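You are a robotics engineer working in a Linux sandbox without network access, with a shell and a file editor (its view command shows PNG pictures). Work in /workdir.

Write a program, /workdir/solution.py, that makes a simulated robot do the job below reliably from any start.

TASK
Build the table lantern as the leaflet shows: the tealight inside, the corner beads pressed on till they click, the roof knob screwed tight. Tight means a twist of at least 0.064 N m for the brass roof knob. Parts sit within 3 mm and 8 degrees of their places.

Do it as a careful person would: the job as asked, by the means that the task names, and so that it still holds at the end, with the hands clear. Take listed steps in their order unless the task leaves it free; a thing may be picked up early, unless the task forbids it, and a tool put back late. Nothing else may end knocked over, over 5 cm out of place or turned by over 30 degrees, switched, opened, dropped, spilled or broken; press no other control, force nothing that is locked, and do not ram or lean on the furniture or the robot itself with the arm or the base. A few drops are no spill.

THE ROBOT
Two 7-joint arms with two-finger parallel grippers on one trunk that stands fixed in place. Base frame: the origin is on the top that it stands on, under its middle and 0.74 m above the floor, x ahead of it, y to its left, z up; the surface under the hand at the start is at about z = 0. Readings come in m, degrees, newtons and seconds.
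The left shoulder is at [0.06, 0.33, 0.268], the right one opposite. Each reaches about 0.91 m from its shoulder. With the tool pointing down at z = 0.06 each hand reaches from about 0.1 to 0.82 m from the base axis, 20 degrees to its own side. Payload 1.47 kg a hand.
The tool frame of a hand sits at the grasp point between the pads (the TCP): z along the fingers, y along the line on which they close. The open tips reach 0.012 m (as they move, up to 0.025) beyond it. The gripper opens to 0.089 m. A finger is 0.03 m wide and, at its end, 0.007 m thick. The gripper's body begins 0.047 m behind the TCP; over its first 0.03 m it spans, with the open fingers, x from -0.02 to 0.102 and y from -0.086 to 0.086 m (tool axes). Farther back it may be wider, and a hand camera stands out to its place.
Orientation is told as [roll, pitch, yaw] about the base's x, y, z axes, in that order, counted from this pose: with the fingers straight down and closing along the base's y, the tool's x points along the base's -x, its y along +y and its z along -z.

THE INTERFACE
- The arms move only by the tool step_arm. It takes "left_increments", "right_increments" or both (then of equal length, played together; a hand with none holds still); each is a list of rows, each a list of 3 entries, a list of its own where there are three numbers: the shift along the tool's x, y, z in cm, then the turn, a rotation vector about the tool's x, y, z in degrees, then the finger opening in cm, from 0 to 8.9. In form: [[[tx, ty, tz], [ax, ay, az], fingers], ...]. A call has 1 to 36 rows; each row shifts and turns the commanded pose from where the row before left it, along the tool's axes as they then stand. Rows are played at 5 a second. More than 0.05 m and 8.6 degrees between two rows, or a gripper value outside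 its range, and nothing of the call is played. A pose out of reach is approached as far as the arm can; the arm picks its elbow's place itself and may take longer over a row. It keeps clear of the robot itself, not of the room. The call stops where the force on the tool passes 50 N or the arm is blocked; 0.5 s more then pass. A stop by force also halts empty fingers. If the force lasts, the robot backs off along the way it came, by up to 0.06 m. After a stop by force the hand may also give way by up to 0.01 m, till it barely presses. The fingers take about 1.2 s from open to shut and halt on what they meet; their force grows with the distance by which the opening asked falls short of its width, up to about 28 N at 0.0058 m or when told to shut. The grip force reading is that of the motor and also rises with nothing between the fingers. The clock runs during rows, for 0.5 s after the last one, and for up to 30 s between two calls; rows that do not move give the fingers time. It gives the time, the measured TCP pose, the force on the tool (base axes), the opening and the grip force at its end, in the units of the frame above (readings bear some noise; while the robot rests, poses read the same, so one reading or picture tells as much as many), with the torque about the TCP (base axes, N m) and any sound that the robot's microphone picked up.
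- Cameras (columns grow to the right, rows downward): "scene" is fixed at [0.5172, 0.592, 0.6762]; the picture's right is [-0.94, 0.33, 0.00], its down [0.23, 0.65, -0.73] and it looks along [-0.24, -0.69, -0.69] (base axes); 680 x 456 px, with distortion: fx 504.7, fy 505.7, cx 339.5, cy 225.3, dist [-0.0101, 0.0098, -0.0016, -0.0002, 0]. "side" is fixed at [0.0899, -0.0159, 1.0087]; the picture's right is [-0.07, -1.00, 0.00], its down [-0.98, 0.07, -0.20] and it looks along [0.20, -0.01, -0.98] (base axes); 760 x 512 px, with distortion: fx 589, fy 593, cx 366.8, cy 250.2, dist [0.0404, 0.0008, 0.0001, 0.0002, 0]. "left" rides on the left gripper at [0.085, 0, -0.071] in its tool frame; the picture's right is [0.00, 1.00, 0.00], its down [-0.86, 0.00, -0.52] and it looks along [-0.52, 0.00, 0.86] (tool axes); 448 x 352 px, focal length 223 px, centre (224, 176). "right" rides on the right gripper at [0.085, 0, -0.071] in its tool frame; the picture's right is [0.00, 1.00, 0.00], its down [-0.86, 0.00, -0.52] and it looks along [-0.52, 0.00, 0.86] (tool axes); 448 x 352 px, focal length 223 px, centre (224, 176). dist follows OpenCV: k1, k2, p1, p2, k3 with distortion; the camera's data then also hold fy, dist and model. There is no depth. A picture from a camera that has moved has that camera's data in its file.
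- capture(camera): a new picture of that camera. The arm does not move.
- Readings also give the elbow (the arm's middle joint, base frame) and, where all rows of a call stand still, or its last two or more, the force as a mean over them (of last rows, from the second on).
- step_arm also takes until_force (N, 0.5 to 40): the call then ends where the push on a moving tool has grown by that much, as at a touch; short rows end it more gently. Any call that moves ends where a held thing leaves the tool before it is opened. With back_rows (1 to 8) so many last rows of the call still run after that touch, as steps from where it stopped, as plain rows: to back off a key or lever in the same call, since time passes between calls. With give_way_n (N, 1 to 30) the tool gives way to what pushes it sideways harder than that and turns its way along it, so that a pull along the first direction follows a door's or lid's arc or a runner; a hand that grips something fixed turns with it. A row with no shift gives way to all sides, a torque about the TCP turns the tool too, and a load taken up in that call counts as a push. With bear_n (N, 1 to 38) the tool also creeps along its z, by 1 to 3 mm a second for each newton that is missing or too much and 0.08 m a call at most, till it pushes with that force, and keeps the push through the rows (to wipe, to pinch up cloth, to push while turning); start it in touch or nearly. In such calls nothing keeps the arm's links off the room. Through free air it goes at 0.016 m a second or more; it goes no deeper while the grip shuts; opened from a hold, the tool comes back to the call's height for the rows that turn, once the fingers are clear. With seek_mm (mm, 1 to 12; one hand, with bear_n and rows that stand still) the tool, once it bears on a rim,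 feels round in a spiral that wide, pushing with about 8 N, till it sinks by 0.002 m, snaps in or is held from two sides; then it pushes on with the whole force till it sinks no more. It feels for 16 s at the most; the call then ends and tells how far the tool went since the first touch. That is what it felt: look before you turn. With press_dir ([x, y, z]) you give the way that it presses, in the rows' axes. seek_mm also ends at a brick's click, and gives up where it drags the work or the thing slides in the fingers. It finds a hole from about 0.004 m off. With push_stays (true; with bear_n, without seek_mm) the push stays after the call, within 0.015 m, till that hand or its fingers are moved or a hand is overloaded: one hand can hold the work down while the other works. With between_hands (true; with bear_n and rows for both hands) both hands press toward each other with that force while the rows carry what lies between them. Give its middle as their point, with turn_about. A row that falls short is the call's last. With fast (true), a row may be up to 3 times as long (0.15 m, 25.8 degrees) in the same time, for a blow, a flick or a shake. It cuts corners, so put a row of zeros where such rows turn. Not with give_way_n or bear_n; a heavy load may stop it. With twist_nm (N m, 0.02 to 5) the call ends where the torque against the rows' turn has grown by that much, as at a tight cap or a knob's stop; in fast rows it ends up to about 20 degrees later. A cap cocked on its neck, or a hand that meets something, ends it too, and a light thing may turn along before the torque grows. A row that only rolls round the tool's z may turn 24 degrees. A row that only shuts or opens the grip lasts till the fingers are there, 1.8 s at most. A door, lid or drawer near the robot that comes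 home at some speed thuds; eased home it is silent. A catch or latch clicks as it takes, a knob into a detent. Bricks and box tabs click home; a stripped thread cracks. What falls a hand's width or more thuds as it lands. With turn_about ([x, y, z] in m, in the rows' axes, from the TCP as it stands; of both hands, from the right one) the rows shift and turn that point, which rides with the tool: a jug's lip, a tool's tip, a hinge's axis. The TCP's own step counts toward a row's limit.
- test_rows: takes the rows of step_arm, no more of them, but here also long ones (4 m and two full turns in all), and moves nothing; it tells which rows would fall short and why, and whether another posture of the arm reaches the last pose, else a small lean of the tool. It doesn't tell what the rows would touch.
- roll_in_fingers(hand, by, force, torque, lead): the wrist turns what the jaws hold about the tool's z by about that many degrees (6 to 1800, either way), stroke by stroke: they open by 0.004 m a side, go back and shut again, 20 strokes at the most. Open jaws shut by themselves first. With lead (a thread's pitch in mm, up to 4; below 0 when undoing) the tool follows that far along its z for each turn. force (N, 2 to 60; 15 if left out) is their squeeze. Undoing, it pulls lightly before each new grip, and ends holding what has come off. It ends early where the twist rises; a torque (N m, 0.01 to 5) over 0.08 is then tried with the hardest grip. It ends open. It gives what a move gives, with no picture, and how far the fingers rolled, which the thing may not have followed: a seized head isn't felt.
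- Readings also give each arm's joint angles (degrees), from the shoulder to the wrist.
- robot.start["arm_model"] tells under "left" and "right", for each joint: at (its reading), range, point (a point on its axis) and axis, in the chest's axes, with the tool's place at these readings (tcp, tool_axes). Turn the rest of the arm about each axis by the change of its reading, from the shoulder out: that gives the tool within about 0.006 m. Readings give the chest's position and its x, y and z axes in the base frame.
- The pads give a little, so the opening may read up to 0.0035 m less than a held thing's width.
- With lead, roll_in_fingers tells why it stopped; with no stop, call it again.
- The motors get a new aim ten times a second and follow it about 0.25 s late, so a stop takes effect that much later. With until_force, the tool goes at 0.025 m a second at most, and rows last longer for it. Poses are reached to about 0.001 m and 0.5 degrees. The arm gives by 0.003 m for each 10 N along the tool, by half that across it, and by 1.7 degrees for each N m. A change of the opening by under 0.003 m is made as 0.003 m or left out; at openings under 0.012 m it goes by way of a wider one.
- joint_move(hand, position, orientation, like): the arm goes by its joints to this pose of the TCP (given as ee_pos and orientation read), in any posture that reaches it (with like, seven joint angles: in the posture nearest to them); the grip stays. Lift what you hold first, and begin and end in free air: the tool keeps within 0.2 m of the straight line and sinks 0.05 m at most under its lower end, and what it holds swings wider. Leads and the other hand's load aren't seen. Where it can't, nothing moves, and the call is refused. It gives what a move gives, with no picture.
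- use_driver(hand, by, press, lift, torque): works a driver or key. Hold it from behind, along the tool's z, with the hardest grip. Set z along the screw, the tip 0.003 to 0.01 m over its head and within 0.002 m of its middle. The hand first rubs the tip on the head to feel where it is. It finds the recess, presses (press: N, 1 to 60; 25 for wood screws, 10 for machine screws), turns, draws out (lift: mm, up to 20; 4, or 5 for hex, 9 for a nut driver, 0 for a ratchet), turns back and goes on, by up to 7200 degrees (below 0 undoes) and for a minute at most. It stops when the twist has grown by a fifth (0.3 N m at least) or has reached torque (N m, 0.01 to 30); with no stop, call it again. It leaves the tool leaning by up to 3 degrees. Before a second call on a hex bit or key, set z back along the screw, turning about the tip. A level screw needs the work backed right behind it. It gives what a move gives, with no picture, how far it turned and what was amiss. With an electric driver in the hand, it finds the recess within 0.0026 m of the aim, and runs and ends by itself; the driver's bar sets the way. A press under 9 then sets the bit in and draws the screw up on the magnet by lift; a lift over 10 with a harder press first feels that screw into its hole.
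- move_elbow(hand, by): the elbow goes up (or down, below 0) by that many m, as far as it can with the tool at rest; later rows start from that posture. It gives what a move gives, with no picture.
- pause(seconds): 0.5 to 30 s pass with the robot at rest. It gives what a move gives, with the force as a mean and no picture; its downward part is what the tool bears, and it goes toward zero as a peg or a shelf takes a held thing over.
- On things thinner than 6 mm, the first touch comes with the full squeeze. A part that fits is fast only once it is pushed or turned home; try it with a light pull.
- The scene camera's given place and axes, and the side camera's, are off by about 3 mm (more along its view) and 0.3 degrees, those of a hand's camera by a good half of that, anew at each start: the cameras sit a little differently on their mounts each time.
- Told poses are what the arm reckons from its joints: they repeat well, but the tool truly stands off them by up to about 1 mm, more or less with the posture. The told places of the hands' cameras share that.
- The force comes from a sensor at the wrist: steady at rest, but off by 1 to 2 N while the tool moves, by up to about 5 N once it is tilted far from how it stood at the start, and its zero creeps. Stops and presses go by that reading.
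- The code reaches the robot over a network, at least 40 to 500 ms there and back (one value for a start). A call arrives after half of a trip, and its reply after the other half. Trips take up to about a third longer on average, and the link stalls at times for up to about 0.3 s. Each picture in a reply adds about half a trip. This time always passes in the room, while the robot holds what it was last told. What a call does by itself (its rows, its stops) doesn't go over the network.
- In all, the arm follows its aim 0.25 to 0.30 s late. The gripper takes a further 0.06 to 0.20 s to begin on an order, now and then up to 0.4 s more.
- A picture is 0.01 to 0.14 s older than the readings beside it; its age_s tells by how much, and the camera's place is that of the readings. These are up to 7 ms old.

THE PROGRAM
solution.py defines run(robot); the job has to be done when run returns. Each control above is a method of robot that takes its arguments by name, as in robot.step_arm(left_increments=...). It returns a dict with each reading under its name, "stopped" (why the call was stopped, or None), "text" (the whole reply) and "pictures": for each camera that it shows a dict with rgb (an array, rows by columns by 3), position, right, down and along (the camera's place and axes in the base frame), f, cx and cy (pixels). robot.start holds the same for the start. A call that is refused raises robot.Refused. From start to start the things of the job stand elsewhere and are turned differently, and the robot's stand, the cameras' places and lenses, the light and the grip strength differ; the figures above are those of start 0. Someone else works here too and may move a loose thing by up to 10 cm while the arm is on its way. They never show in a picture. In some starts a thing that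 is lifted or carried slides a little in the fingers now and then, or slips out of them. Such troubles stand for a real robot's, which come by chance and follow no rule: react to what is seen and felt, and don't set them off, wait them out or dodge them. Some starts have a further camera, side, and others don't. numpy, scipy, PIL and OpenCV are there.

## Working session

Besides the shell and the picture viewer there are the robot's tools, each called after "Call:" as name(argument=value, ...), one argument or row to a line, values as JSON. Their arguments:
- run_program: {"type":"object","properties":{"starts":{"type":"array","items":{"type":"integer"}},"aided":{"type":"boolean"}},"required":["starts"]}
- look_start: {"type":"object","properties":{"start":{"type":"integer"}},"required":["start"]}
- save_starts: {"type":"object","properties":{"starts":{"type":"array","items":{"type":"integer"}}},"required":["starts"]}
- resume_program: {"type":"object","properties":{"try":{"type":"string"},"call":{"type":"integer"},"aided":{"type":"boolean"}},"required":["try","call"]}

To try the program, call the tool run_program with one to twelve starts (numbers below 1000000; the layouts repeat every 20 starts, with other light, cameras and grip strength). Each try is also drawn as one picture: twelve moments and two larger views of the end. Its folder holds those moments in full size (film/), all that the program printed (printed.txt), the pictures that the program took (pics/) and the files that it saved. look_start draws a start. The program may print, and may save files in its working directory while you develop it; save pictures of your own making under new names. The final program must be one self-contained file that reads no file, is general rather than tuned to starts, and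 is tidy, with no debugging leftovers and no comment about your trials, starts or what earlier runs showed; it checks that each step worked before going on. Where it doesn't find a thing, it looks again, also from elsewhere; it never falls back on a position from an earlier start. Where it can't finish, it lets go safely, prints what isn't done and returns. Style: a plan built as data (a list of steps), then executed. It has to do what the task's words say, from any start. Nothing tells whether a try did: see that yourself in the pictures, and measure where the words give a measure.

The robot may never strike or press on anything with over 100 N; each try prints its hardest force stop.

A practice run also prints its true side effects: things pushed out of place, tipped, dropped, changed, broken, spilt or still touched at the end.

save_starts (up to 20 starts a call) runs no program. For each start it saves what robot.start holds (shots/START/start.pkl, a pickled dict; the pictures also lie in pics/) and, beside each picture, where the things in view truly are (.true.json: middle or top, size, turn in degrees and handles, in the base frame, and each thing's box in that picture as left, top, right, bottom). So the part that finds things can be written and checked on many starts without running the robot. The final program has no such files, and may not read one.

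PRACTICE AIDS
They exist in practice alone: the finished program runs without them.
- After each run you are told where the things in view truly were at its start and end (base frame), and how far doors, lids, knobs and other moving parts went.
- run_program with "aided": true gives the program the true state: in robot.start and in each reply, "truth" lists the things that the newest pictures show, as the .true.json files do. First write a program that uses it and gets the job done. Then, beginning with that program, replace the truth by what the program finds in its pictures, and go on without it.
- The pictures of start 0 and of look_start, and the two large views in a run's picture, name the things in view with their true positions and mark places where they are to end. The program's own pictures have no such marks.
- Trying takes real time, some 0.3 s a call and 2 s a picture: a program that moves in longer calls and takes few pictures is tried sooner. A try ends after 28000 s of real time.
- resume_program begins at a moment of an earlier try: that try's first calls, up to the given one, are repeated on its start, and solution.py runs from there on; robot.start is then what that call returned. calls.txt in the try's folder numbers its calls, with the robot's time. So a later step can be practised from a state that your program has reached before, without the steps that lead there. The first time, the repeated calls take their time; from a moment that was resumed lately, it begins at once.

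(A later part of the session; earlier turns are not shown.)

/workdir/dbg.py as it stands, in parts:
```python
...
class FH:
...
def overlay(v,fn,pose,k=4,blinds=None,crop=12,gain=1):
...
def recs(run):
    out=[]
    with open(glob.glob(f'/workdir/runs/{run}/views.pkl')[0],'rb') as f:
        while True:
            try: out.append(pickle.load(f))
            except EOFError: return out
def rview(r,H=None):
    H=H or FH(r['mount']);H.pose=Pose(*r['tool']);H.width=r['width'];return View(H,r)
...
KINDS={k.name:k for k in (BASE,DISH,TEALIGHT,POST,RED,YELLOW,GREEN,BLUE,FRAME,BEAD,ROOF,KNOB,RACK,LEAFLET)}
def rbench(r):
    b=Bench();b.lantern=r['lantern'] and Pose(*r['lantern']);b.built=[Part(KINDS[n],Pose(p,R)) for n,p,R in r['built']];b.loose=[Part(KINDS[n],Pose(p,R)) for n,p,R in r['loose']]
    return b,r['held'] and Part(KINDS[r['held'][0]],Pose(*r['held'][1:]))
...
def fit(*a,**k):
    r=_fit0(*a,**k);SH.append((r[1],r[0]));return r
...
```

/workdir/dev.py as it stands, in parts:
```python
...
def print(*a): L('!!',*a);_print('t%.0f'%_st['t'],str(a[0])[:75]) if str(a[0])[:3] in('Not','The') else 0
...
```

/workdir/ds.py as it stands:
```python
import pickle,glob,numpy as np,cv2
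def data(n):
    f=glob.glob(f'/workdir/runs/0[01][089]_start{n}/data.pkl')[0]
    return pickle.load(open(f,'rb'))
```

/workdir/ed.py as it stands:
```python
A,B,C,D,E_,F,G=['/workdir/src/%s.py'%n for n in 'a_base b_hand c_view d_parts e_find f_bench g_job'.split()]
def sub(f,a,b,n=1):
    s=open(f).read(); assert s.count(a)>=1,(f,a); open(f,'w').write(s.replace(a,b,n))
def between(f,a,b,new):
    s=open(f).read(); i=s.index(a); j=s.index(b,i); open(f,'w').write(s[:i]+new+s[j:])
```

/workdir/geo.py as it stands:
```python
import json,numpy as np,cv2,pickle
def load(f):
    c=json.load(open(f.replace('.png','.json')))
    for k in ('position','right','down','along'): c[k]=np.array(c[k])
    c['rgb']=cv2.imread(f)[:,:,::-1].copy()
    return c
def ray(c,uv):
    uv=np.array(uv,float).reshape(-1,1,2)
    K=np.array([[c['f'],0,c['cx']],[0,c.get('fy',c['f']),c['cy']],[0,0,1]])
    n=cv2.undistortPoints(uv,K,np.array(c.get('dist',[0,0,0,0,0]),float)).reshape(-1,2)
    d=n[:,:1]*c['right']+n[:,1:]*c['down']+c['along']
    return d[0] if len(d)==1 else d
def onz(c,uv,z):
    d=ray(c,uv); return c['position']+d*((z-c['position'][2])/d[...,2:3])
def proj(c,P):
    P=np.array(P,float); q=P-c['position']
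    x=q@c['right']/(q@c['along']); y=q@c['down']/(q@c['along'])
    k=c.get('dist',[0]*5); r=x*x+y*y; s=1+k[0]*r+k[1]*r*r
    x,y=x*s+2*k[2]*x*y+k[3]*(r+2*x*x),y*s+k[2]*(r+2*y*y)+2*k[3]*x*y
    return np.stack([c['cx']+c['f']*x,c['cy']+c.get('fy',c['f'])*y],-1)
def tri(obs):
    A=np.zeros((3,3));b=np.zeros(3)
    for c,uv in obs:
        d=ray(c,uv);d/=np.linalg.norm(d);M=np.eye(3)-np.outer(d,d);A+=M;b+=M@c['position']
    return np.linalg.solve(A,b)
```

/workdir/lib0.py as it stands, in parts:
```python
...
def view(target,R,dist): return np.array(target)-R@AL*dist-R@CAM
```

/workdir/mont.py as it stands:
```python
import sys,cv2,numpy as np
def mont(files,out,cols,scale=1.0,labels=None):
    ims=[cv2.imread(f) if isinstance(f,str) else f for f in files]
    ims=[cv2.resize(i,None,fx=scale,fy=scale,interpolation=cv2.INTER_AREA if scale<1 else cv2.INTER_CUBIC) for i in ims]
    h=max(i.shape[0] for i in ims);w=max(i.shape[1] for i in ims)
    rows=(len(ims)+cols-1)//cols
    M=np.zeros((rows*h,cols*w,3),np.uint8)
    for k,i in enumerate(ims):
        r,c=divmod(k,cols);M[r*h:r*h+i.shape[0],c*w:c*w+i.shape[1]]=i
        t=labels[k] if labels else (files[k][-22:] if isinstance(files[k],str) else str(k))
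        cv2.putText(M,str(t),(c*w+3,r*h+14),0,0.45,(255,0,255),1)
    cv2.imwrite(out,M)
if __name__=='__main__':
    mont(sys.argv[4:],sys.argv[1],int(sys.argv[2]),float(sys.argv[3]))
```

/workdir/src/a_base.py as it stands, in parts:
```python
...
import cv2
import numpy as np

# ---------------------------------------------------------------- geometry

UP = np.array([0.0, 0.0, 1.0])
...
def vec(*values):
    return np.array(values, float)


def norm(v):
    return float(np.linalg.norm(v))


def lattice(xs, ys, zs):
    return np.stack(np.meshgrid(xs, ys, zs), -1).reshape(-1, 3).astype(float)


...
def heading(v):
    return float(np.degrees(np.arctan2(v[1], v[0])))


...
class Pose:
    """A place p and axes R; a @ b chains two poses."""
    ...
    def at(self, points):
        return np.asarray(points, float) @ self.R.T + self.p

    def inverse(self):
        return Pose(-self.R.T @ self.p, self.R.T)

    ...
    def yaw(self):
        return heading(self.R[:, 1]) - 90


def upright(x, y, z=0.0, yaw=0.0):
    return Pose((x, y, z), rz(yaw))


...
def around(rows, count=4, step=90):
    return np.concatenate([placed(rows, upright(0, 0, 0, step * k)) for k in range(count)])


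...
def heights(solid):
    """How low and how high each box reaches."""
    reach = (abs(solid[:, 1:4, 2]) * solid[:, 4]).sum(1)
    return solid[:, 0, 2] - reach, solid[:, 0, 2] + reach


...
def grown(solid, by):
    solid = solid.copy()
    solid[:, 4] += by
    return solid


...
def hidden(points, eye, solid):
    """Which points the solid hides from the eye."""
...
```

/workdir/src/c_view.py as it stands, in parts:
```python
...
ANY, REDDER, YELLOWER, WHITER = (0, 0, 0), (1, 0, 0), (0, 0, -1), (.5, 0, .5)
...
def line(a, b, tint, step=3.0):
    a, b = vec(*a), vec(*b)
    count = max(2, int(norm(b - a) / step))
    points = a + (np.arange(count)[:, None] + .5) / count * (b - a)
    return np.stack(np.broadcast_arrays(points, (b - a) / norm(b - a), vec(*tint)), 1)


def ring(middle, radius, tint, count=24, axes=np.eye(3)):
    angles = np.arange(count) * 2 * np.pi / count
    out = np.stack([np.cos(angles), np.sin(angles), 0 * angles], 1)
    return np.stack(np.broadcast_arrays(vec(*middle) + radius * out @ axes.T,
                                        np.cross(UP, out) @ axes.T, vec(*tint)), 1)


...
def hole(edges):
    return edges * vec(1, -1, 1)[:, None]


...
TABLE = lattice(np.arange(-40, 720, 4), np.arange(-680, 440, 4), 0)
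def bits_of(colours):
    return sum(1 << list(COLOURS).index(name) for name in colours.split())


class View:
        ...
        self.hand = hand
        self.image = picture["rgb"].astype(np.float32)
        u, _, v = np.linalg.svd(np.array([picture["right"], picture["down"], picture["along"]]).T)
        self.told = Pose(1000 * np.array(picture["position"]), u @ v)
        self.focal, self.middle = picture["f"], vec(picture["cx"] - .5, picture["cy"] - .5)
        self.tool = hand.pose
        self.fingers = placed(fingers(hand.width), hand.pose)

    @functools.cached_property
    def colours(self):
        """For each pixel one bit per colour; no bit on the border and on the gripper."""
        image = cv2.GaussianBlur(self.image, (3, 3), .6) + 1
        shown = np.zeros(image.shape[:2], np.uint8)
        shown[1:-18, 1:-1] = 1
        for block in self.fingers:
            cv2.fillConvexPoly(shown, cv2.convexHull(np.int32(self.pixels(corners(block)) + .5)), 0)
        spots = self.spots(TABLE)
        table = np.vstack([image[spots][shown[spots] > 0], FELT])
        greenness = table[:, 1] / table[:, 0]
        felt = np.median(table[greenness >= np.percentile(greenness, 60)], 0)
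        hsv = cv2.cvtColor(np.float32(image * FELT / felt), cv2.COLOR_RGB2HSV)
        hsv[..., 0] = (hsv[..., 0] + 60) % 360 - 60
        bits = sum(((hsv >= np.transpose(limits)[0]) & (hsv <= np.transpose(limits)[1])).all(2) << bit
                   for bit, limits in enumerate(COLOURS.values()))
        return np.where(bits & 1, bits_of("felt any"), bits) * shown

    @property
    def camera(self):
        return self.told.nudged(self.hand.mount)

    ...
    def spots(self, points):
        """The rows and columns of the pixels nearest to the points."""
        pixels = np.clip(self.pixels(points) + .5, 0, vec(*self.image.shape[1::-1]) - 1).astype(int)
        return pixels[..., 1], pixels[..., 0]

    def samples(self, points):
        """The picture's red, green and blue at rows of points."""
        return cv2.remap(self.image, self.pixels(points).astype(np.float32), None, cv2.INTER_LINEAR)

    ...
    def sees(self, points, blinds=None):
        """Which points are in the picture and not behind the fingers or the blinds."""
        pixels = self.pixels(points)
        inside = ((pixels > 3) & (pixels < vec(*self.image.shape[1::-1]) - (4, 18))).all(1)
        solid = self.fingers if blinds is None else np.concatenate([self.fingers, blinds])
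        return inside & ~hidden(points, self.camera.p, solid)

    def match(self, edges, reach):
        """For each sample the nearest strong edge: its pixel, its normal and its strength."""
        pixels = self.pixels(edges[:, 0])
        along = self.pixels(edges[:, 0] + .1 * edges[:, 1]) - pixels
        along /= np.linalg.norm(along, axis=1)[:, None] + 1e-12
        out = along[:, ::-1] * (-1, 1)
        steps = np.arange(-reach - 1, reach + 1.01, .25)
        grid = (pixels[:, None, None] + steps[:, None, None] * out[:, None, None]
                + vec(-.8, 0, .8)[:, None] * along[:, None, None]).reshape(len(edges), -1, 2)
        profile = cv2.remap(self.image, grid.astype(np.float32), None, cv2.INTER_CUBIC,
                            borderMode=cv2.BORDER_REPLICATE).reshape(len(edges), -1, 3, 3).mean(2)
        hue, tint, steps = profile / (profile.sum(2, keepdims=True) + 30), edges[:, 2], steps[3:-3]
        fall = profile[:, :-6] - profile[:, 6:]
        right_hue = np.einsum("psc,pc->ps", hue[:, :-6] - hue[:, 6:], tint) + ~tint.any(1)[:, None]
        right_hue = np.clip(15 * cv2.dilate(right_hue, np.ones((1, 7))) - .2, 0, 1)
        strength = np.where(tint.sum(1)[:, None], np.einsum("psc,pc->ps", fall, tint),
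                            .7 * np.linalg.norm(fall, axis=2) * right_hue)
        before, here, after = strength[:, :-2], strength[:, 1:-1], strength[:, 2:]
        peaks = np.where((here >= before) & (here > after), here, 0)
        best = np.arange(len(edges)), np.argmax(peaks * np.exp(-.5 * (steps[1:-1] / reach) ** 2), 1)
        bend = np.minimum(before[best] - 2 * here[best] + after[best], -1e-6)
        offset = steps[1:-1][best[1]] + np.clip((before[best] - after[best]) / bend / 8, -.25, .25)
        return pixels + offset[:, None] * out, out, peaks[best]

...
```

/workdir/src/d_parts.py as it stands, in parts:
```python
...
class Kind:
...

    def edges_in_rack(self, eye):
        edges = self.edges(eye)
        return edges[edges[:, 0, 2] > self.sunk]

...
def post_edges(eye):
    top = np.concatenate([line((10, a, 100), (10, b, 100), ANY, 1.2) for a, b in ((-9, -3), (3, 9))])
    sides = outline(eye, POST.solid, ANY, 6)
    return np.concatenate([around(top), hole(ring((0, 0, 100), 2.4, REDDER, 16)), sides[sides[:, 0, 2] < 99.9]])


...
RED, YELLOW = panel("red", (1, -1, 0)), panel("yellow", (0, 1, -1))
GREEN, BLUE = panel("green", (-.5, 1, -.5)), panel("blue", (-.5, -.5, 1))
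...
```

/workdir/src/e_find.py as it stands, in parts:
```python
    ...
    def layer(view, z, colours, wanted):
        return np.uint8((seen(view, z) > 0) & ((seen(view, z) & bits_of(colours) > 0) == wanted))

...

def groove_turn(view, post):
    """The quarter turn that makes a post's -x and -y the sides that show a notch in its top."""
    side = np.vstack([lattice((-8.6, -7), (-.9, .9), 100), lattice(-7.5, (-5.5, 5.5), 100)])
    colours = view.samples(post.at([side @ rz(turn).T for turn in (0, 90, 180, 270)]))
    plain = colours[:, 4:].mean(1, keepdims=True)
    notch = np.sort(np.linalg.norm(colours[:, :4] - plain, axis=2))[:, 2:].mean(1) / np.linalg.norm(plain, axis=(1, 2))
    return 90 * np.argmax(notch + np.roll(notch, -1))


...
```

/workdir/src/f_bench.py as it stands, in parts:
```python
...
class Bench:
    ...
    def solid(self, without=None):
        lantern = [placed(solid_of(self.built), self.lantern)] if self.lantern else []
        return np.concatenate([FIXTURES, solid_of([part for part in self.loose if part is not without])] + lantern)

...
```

```bash
cd /workdir && cat > t32.py <<'E'
from dbg import *
ims=[];lab=[]
for run in ('032_start53','032_start60','032_start57'):
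    R=recs(run)
    for k in (RED,YELLOW,GREEN,BLUE):
        c=[]
        for r in R[5:]:
            b,h=rbench(r);v=rview(r)
            for p in b.loose:
                if p.kind is k:
                    e=p.pose.inverse().at(v.camera.p)-(0,0,47)
                    if v.sees(p.pose.at(lattice((-43,43),0,(15,95))),b.solid(without=p)[1:]).all(): c.append((abs(e[1])/norm(e)**3,v,p))
        _,v,p=max(c,key=lambda a:a[0])
        pose,sh=fit(k.edges_in_rack,p.pose,[v],(3,3,.2,2,.3,4))
        g=lattice(np.arange(-50,50,.4),0,np.arange(100,-5,-.4)).reshape(250,-1,3).swapaxes(0,1)
        im=np.clip(v.samples(pose.at(g)),0,255).astype(np.uint8)[:,:,::-1].copy()
        for z in range(0,100,10): cv2.line(im,(0,int((100-z)/.4)),(6,int((100-z)/.4)),(255,255,255))
        for x in range(-50,50,10): cv2.line(im,(int((x+50)/.4),0),(int((x+50)/.4),6),(255,255,255))
        ims.append(im);lab.append('%.2f'%sh)
mont(ims,'v/a.png',4,1,lab)
E
OMP_NUM_THREADS=1 python t32.py
```

```text
(no output)
```

View /workdir/v/a.png

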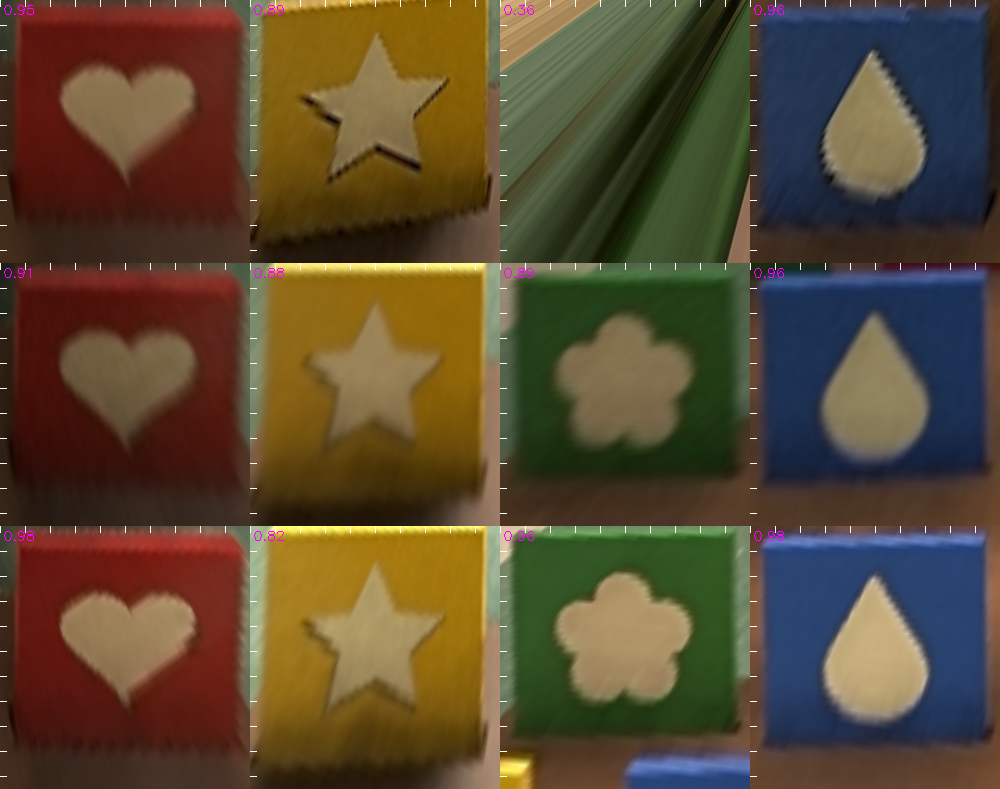

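```bash
cd /workdir && cp -r src src_032 && cat > ed1.py <<'E'
from ed import *
sub(A,"import numpy as np\n","import numpy as np\nfrom scipy.spatial.transform import Rotation\n")
sub(A,"""        return heading(self.R[:, 1]) - 90
""","""        return heading(self.R[:, 1]) - 90

    @property
    def lean(self):
        return np.degrees(np.arccos(np.clip(self.R[2, 2], -1, 1)))
""")
sub(C,"""    def match(self, edges, reach):""","""    def covered(self, solid):
        \"\"\"Which pixels show the solid.\"\"\"
        rows, columns = self.image.shape[:2]
        rays = (lattice(np.arange(1.5, columns, 4), np.arange(1.5, rows, 4), self.focal) - (*self.middle, 0)) * 4
        return hidden(self.camera.at(rays), self.camera.p, solid).reshape(rows // 4, -1).repeat(4, 0).repeat(4, 1)

    def match(self, edges, reach):""")
sub(D,"""    return np.concatenate([around(top), hole(ring((0, 0, 100), 2.4, REDDER, 16)), sides[sides[:, 0, 2] < 99.9]])""",
"""    if eye[2] < 130:
        return sides
    return np.concatenate([around(top), hole(ring((0, 0, 100), 2.4, REDDER, 16)), sides[sides[:, 0, 2] < 99.9]])""")
sub(E_,"""def groove_turn(view, post):""",'''def evidence(kind, view, known):
    """For each pixel how much it speaks for a part: a patch of its colours, not too wide, that no known thing explains."""
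    own = np.uint8(view.colours & bits_of(kind.signs[0][1]) > 0)
    width = max(kind.grip.width, 2 * np.median(kind.solid[0, 4])) * view.focal / view.camera.p[2]
    wide = cv2.morphologyEx(own, cv2.MORPH_OPEN, np.ones((int(2 * width) | 1,) * 2))
    felt, explained = view.colours & bits_of("felt") > 0, view.covered(known) | (wide > 0)
    return cv2.GaussianBlur(np.select([felt, view.colours == 0, explained], [-.5, .35, .3 + .25 * own], own), (0, 0), 1)


def tumbles(kind, views, known, most):
    """The poses, in any stance, in which a part best covers the evidence. A swarm of guesses climbs to them."""
    maps, chance = [evidence(kind, view, known) for view in views], np.random.default_rng(0)
    body = np.vstack([block[0] + (lattice(*[np.linspace(-1, 1, 4)] * 3) * block[4]) @ block[1:4]
                      for block in grown(kind.solid, -1.5)])
    middle = body.mean(0)
    body = chance.permutation(body)[:64] - middle

    def support(points):
        return np.mean([layer[view.spots(points)] for view, layer in zip(views, maps)], 0)

    def score(places, turns):
        points = places[:, None] + body @ turns.swapaxes(1, 2)
        lowest = points[..., 2].min(1)
        return support(points).mean(1) - .02 * np.maximum(-lowest, 0) - .0003 * lowest

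    room = np.vstack([TABLE + z * UP for z in (5, 18, 35, 60, 95, 128)])
    weight = np.maximum(support(room) - .4, 1e-3) ** 3
    turns = Rotation.random(8000, random_state=0).as_matrix()
    places = chance.choice(room, 8000, p=weight / weight.sum()) - (turns @ chance.choice(body, 8000)[..., None])[..., 0]
    scores = score(places, turns)
    for size in np.geomspace(1, .06, 70):
        keep = np.argsort(-scores)[:600]
        places, turns, scores = places[keep], turns[keep], scores[keep]
        steps = size * chance.normal(size=(600, 6)) * chance.random((600, 1))
        trial = places + 14 * steps[:, :3], Rotation.from_rotvec(.6 * steps[:, 3:]).as_matrix() @ turns
        gain = score(*trial) - scores
        for now, then in zip((places, turns, scores), (*trial, scores + gain)):
            now[gain > 0] = then[gain > 0]
    for _ in range(most):
        best = scores.argmax()
        if scores[best] > .4:
            yield Pose(places[best], turns[best]) @ Pose(-middle), scores[best]
        scores[np.linalg.norm(places - places[best], axis=1) < 12] = 0


def groove_turn(view, post):''')
E
python ed1.py; cat > t33.py <<'E'
from dbg import *
import sys
D=pickle.load(open('drops.pkl','rb'))
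cache={}
def R_(run):
    if run not in cache: cache.clear();cache[run]=recs(run)
    return cache[run]
ims=[];lab=[]
for run,how,name,idx,out,xy,l in D+[('032_start52','DROP','frame',[79,80],[dict(centre=[.187,.2,.017],tilt=8)],None,'')]:
    if how!='DROP' or not out or len(idx)<2: continue
    tilt=out[-1].get('tilt',0)
    if sys.argv[1]=='odd' and (tilt<7.5 or name=='bead'): continue
    R=R_(run);H=FH(R[idx[0]]['mount']);V=[rview(R[i],H) for i in idx];b,_=rbench(R[idx[0]]);k=KINDS[name]
    b.loose=[p for p in b.loose if not(run.startswith('032') and p.kind is k)]
    t0=time.time();C=list(tumbles(k,V,grown(b.solid()[1:],2),4));tc=1000*vec(*out[-1]['centre'])
    mid=k.solid[:,0].mean(0)
    print(run[4:],name,'tilt',tilt,'%.1fs'%(time.time()-t0),[('%.0f'%norm(p.at(mid)-tc),'%.0f'%min(p.lean,180-p.lean),'%.2f'%s) for p,s in C[:3]])
    if C: ims.append(cv2.resize(overlay(V[0],k.edges_anywhere,C[0][0],3,crop=20),(300,300)));lab.append(run[9:]+name)
mont(ims[:20],'v/a.png',4,1,lab[:20])
E
OMP_NUM_THREADS=1 python t33.py odd
```

```text
start0 post tilt 23 1.2s [('11', '6', '0.77'), ('15', '9', '0.74'), ('702', '65', '0.71')]
start1 blue panel tilt 99 0.6s [('49', '20', '0.76'), ('45', '31', '0.74'), ('41', '27', '0.74')]
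start2 post tilt 33 0.6s [('21', '9', '0.91'), ('18', '6', '0.88'), ('20', '9', '0.80')]
start2 green panel tilt 90 0.5s [('18', '8', '0.64'), ('14', '8', '0.61'), ('7', '53', '0.61')]
start2 frame tilt 8 0.5s [('26', '33', '0.68'), ('22', '22', '0.67'), ('282', '65', '0.66')]
start9 green panel tilt 83 0.6s [('15', '13', '0.87'), ('23', '5', '0.85'), ('6', '19', '0.85')]
start52 frame tilt 8 0.7s [('3', '10', '0.93'), ('18', '14', '0.88'), ('20', '23', '0.82')]
```

View /workdir/v/a.png

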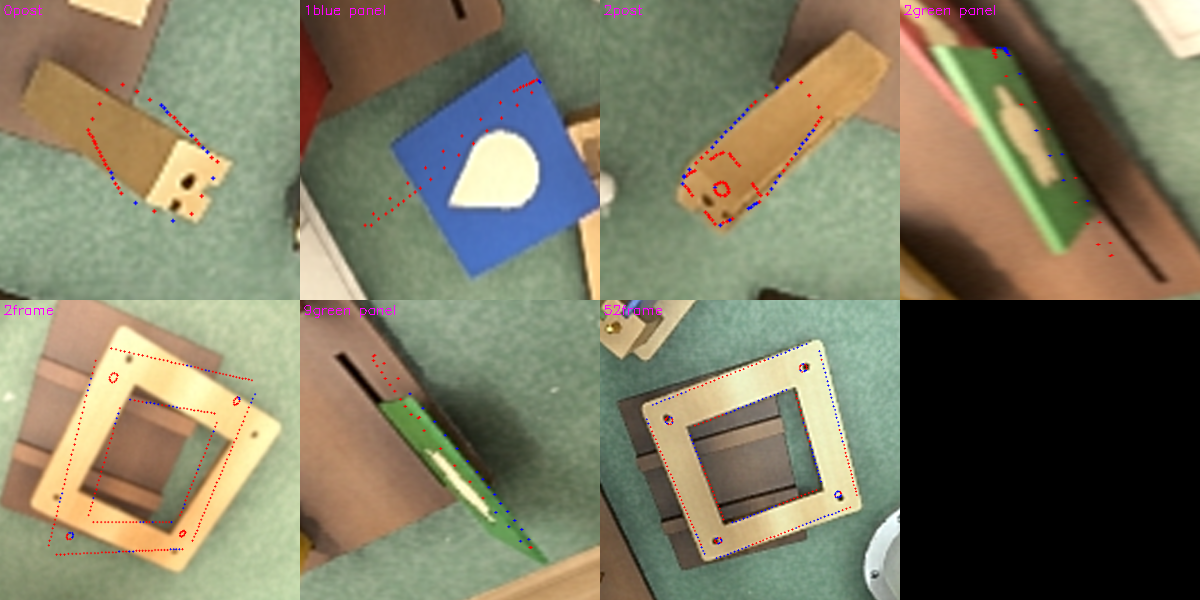

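```bash
cd /workdir && cat > ed1.py <<'E'
from ed import *
between(E_,"def evidence(kind","def groove_turn",'''def evidence(kind, view, known):
    """For each pixel how much it speaks for a part: a patch of its colours, not too wide, that no known thing explains."""
    own = np.uint8(view.colours & bits_of(kind.signs[0][1]) > 0)
    width = max(kind.grip.width, 2 * np.median(kind.solid[0, 4])) * view.focal / view.camera.p[2]
    wide = cv2.morphologyEx(own, cv2.MORPH_OPEN, np.ones((int(2.5 * width) | 1,) * 2))
    felt, explained = view.colours & bits_of("felt") > 0, view.covered(known) | (wide > 0)
    return cv2.GaussianBlur(np.select([felt, view.colours == 0, explained], [-1, 0, .3 * own - .15], 1.5 * own - .5), (0, 0), .8)


def tumbles(kind, views, known, most):
    """The poses, in any stance, in which a part covers the most evidence. A swarm of guesses climbs to them."""
    maps, chance = [evidence(kind, view, known) for view in views], np.random.default_rng(0)
    body = chance.permutation(kind.body)[:80] - kind.middle
    faces = np.prod(np.ptp(kind.body, axis=0) + 3) / (np.ptp(kind.body, axis=0) + 3)

    def score(places, turns):
        points, total = places[:, None] + body @ turns.swapaxes(1, 2), 0
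        for view, layer in zip(views, maps):
            sight = (places - view.camera.p)[:, None] @ turns
            area = abs(sight[:, 0]) @ faces / np.maximum(np.linalg.norm(sight, axis=(1, 2)), 100) ** 3
            total += layer[view.spots(points)].mean(1) * area * view.camera.p[2] ** 2 / faces.max()
        return total / len(views) - .02 * np.maximum(-points[..., 2].min(1), 0)

    room = np.vstack([TABLE + z * UP for z in (5, 18, 35, 60, 95, 128)])
    weight = np.maximum(sum(layer[view.spots(room)] for view, layer in zip(views, maps)), 1e-2) ** 3
    turns = Rotation.random(8000, random_state=0).as_matrix()
    places = chance.choice(room, 8000, p=weight / weight.sum()) - (turns @ chance.choice(body, 8000)[..., None])[..., 0]
    scores = score(places, turns)
    for size in np.geomspace(1, .06, 90):
        keep = np.argsort(-scores)[:600]
        places, turns, scores = places[keep], turns[keep], scores[keep]
        steps = size * chance.normal(size=(600, 6)) * chance.random((600, 1))
        trial = places + 14 * steps[:, :3], Rotation.from_rotvec(.6 * steps[:, 3:]).as_matrix() @ turns
        gain = score(*trial) - scores
        for now, then in zip((places, turns, scores), (*trial, scores + gain)):
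            now[gain > 0] = then[gain > 0]
    for _ in range(most):
        best = scores.argmax()
        if scores[best] > .05:
            yield Pose(places[best], turns[best]) @ Pose(-kind.middle), scores[best]
        scores[np.linalg.norm(places - places[best], axis=1) < 12] = 0


''')
sub(D,"""    def edges_in_rack(self, eye):""",'''    @functools.cached_property
    def body(self):
        """Points all through it."""
        steps = lattice(*[np.linspace(-1, 1, 4)] * 3)
        return np.vstack([block[0] + (steps * block[4]) @ block[1:4] for block in grown(self.solid, -1.5)])

    @property
    def middle(self):
        return (self.body.min(0) + self.body.max(0)) / 2

    def edges_in_rack(self, eye):''')
E
python ed1.py; sed -i 's/mid=k.solid\[:,0\].mean(0)/mid=k.middle/' t33.py; OMP_NUM_THREADS=1 python t33.py odd
```

```text
start0 post tilt 23 0.7s [('25', '61', '0.83'), ('55', '61', '0.71'), ('35', '32', '0.67')]
start1 blue panel tilt 99 0.6s [('4', '77', '0.48'), ('25', '67', '0.42'), ('18', '87', '0.41')]
start2 post tilt 33 0.6s [('49', '84', '1.02'), ('68', '56', '0.94'), ('38', '87', '0.91')]
start2 green panel tilt 90 0.6s [('9', '8', '0.09'), ('10', '23', '0.08'), ('14', '51', '0.08')]
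start2 frame tilt 8 0.7s [('43', '23', '0.64'), ('19', '13', '0.63'), ('313', '62', '0.55')]
start9 green panel tilt 83 0.7s [('6', '16', '0.15'), ('12', '17', '0.13'), ('42', '82', '0.13')]
start52 frame tilt 8 0.8s [('3', '8', '0.93'), ('15', '15', '0.88'), ('30', '13', '0.76')]
```

View /workdir/v/a.png

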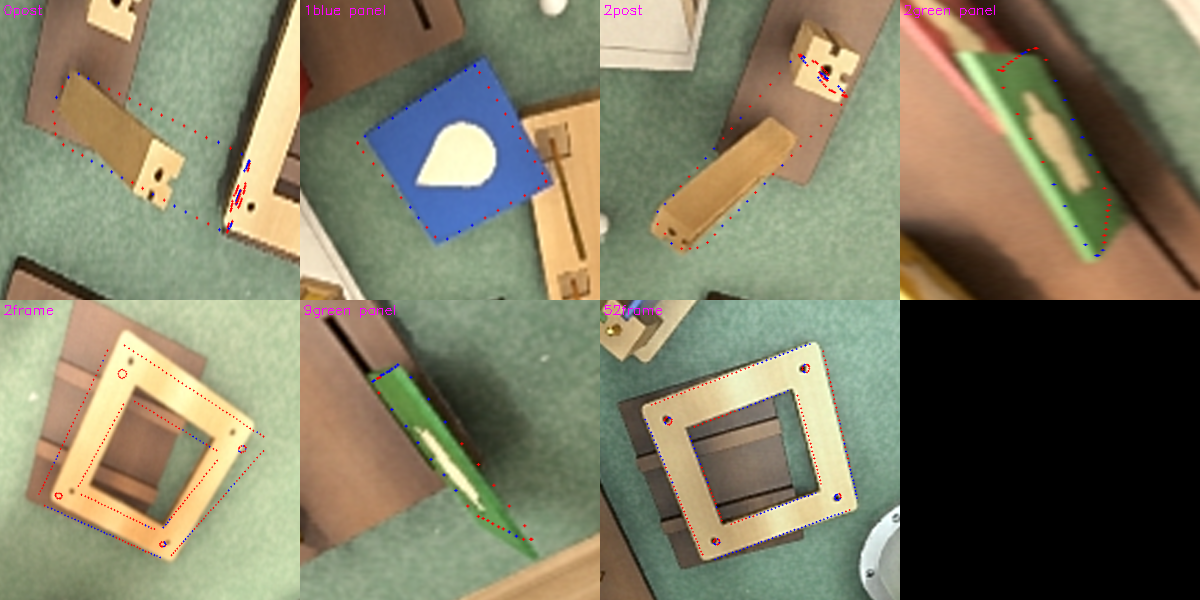

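```bash
cd /workdir && cat > t34.py <<'E'
from dbg import *
D=pickle.load(open('drops.pkl','rb'))
ims=[]
for run,how,name,idx,out,xy,l in D:
    if how!='DROP' or not out or (run[9:],name) not in (('0','post'),('2','post'),('2','frame')) or out[-1].get('tilt',0)<7.5: continue
    R=recs(run);H=FH(R[idx[0]]['mount']);V=[rview(R[i],H) for i in idx];b,_=rbench(R[idx[0]]);k=KINDS[name]
    print(out,[R[i]['t'] for i in idx],[v.camera.p for v in V])
    for v in V:
        e=evidence(k,v,grown(b.solid()[1:],2))
        ims+=[v.image[:,:,::-1].astype(np.uint8),np.repeat(np.uint8(np.clip(127+127*e,0,255))[...,None],3,2)]
mont(ims,'v/a.png',4,.75,['']*len(ims))
E
OMP_NUM_THREADS=1 python t34.py
```

```text
[{'name': 'grooved post', 'centre': [0.46, 0.267, 0.07], 'size': [0.02, 0.02, 0.1], 'yaw': 86.0, 'tilt': 23, 'foot_top_z': [0.019, 0.121]}, {'name': 'grooved post', 'centre': [0.46, 0.267, 0.07], 'size': [0.02, 0.02, 0.1], 'yaw': 86.0, 'tilt': 23, 'foot_top_z': [0.019, 0.121]}] [355.0, 360.4] [array([509.37, 193.31, 381.74]), array([529.29, 339.62, 381.94])]
[{'name': 'grooved post', 'centre': [0.498, 0.265, 0.067], 'size': [0.02, 0.02, 0.1], 'yaw': 83.0, 'tilt': 33, 'foot_top_z': [0.018, 0.117]}, {'name': 'grooved post', 'centre': [0.498, 0.265, 0.067], 'size': [0.02, 0.02, 0.1], 'yaw': 83.0, 'tilt': 33, 'foot_top_z': [0.018, 0.117]}] [393.4, 399.5] [array([506.22, 164.01, 379.88]), array([538.24, 309.8 , 379.78])]
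[{'name': 'square frame', 'centre': [0.242, 0.212, 0.013], 'size': [0.128, 0.128, 0.009], 'yaw': -75.0, 'tilt': 8, 'foot_top_z': [0.0, 0.026]}, {'name': 'square frame', 'centre': [0.242, 0.212, 0.013], 'size': [0.128, 0.128, 0.009], 'yaw': -75.0, 'tilt': 8, 'foot_top_z': [0.0, 0.026]}] [689.7, 695.9] [array([149.05, 259.83, 377.36]), array([287.93, 221.57, 376.87])]
```

View /workdir/v/a.png

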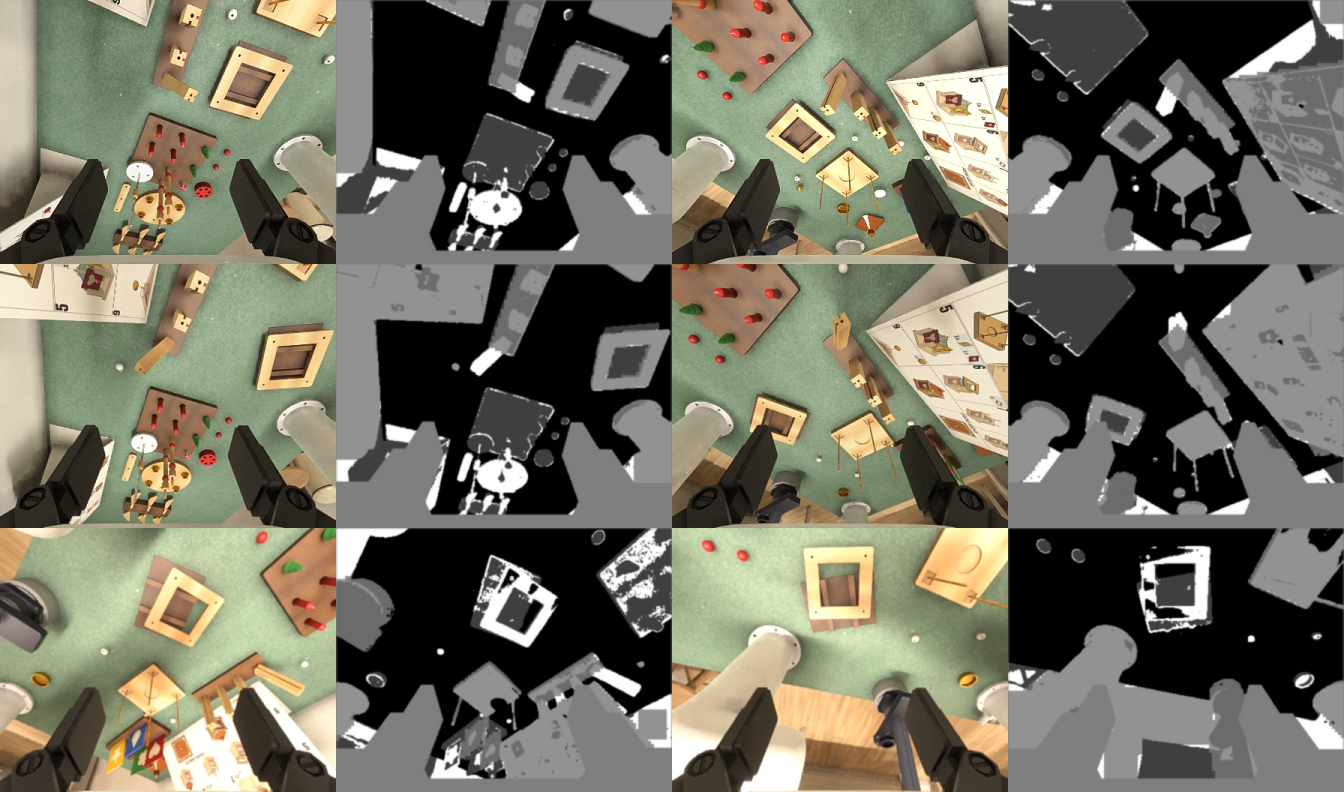

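```bash
cd /workdir && cat > ed1.py <<'E'
from ed import *
sub(C,"""        return np.where(bits & 1, bits_of("felt any"), bits) * shown
""","""        bits = np.where(bits & 1, bits_of("felt any"), bits)
        return np.where(np.median(image, 2) > 235, bits_of("wood white any"), bits) * shown
""")
sub(E_,"view.covered(known) | (wide > 0)","view.covered(known[heights(known)[1] > 15]) | (wide > 0)")
E
python ed1.py; OMP_NUM_THREADS=1 python t33.py odd; cat t13.py | head -40
```

```text
start0 post tilt 23 0.7s [('27', '58', '1.30'), ('2', '25', '1.26'), ('21', '58', '1.25')]
start1 blue panel tilt 99 0.8s [('9', '64', '0.43'), ('19', '68', '0.42'), ('45', '23', '0.39')]
start2 post tilt 33 0.6s [('51', '76', '1.42'), ('7', '33', '1.26'), ('67', '55', '1.26')]
start2 green panel tilt 90 0.6s [('7', '7', '0.09'), ('10', '80', '0.09'), ('22', '73', '0.09')]
start2 frame tilt 8 0.7s [('12', '10', '1.01'), ('28', '24', '0.93'), ('19', '11', '0.83')]
start9 green panel tilt 83 0.6s [('6', '16', '0.15'), ('17', '27', '0.13'), ('17', '17', '0.13')]
start52 frame tilt 8 0.8s [('3', '6', '0.94'), ('16', '16', '0.89'), ('30', '11', '0.77')]
exec(open('dbg.py').read())
from ds import data
import sys
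KINDS=[BASE,FRAME,ROOF,DISH,TEALIGHT,KNOB,BEAD,RACK,RED,YELLOW,GREEN,BLUE,LEAFLET]
names=sys.argv[1].split(',')
for n in eval(sys.argv[2]) if len(sys.argv)>2 else range(20,40):
    o,t=data(n);H={'left':FH(),'right':FH()};V=[mkview(c,H[s]) for tag,s,c in o if tag=='survey']
    P=np.array([x['centre'] for x in t if 'post' in x['name']]);P=P[np.argsort(P[:,1])];t=t+[dict(name='rack',centre=P.mean(0),yaw=heading(P[-1]-P[0]))]
    s=f'{n} ';t0=time.time()
    for kind in KINDS:
        nm=kind.name.split()[0].replace('post','rack')
        if nm not in names: continue
        c={'bead':5}.get(nm,1)
        T=[x for x in t if nm in x['name'].split() and (nm!='tealight' or x['name']=='tealight')]
        s+=f'{nm[:3].upper()} '
        for p,sc in candidates(kind,V,c+1):
            F=[fit(kind.edges,p,[v],(4,4,0,0,0,5 if kind.symmetry else 0),(4,3,2,1.5)) for v in V];q,sh=max(F,key=lambda f:f[1])
            s+='%.2f*%.2f'%(sc,sh)
            if T:
                x=min(T,key=lambda x:norm(vec(*x['centre'][:2])*1000-p.p[:2]));s+='(%.0f%s) '%(norm(vec(*x['centre'][:2])*1000-p.p[:2]),'/%.0f'%wrap(p.yaw-x['yaw'],kind.symmetry) if kind.symmetry else '')
            else: s+='(%.0f,%.0f,%.0f) '%(*p.p[:2],p.yaw)
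    print(s,'%.0fs'%(time.time()-t0),flush=True)
```

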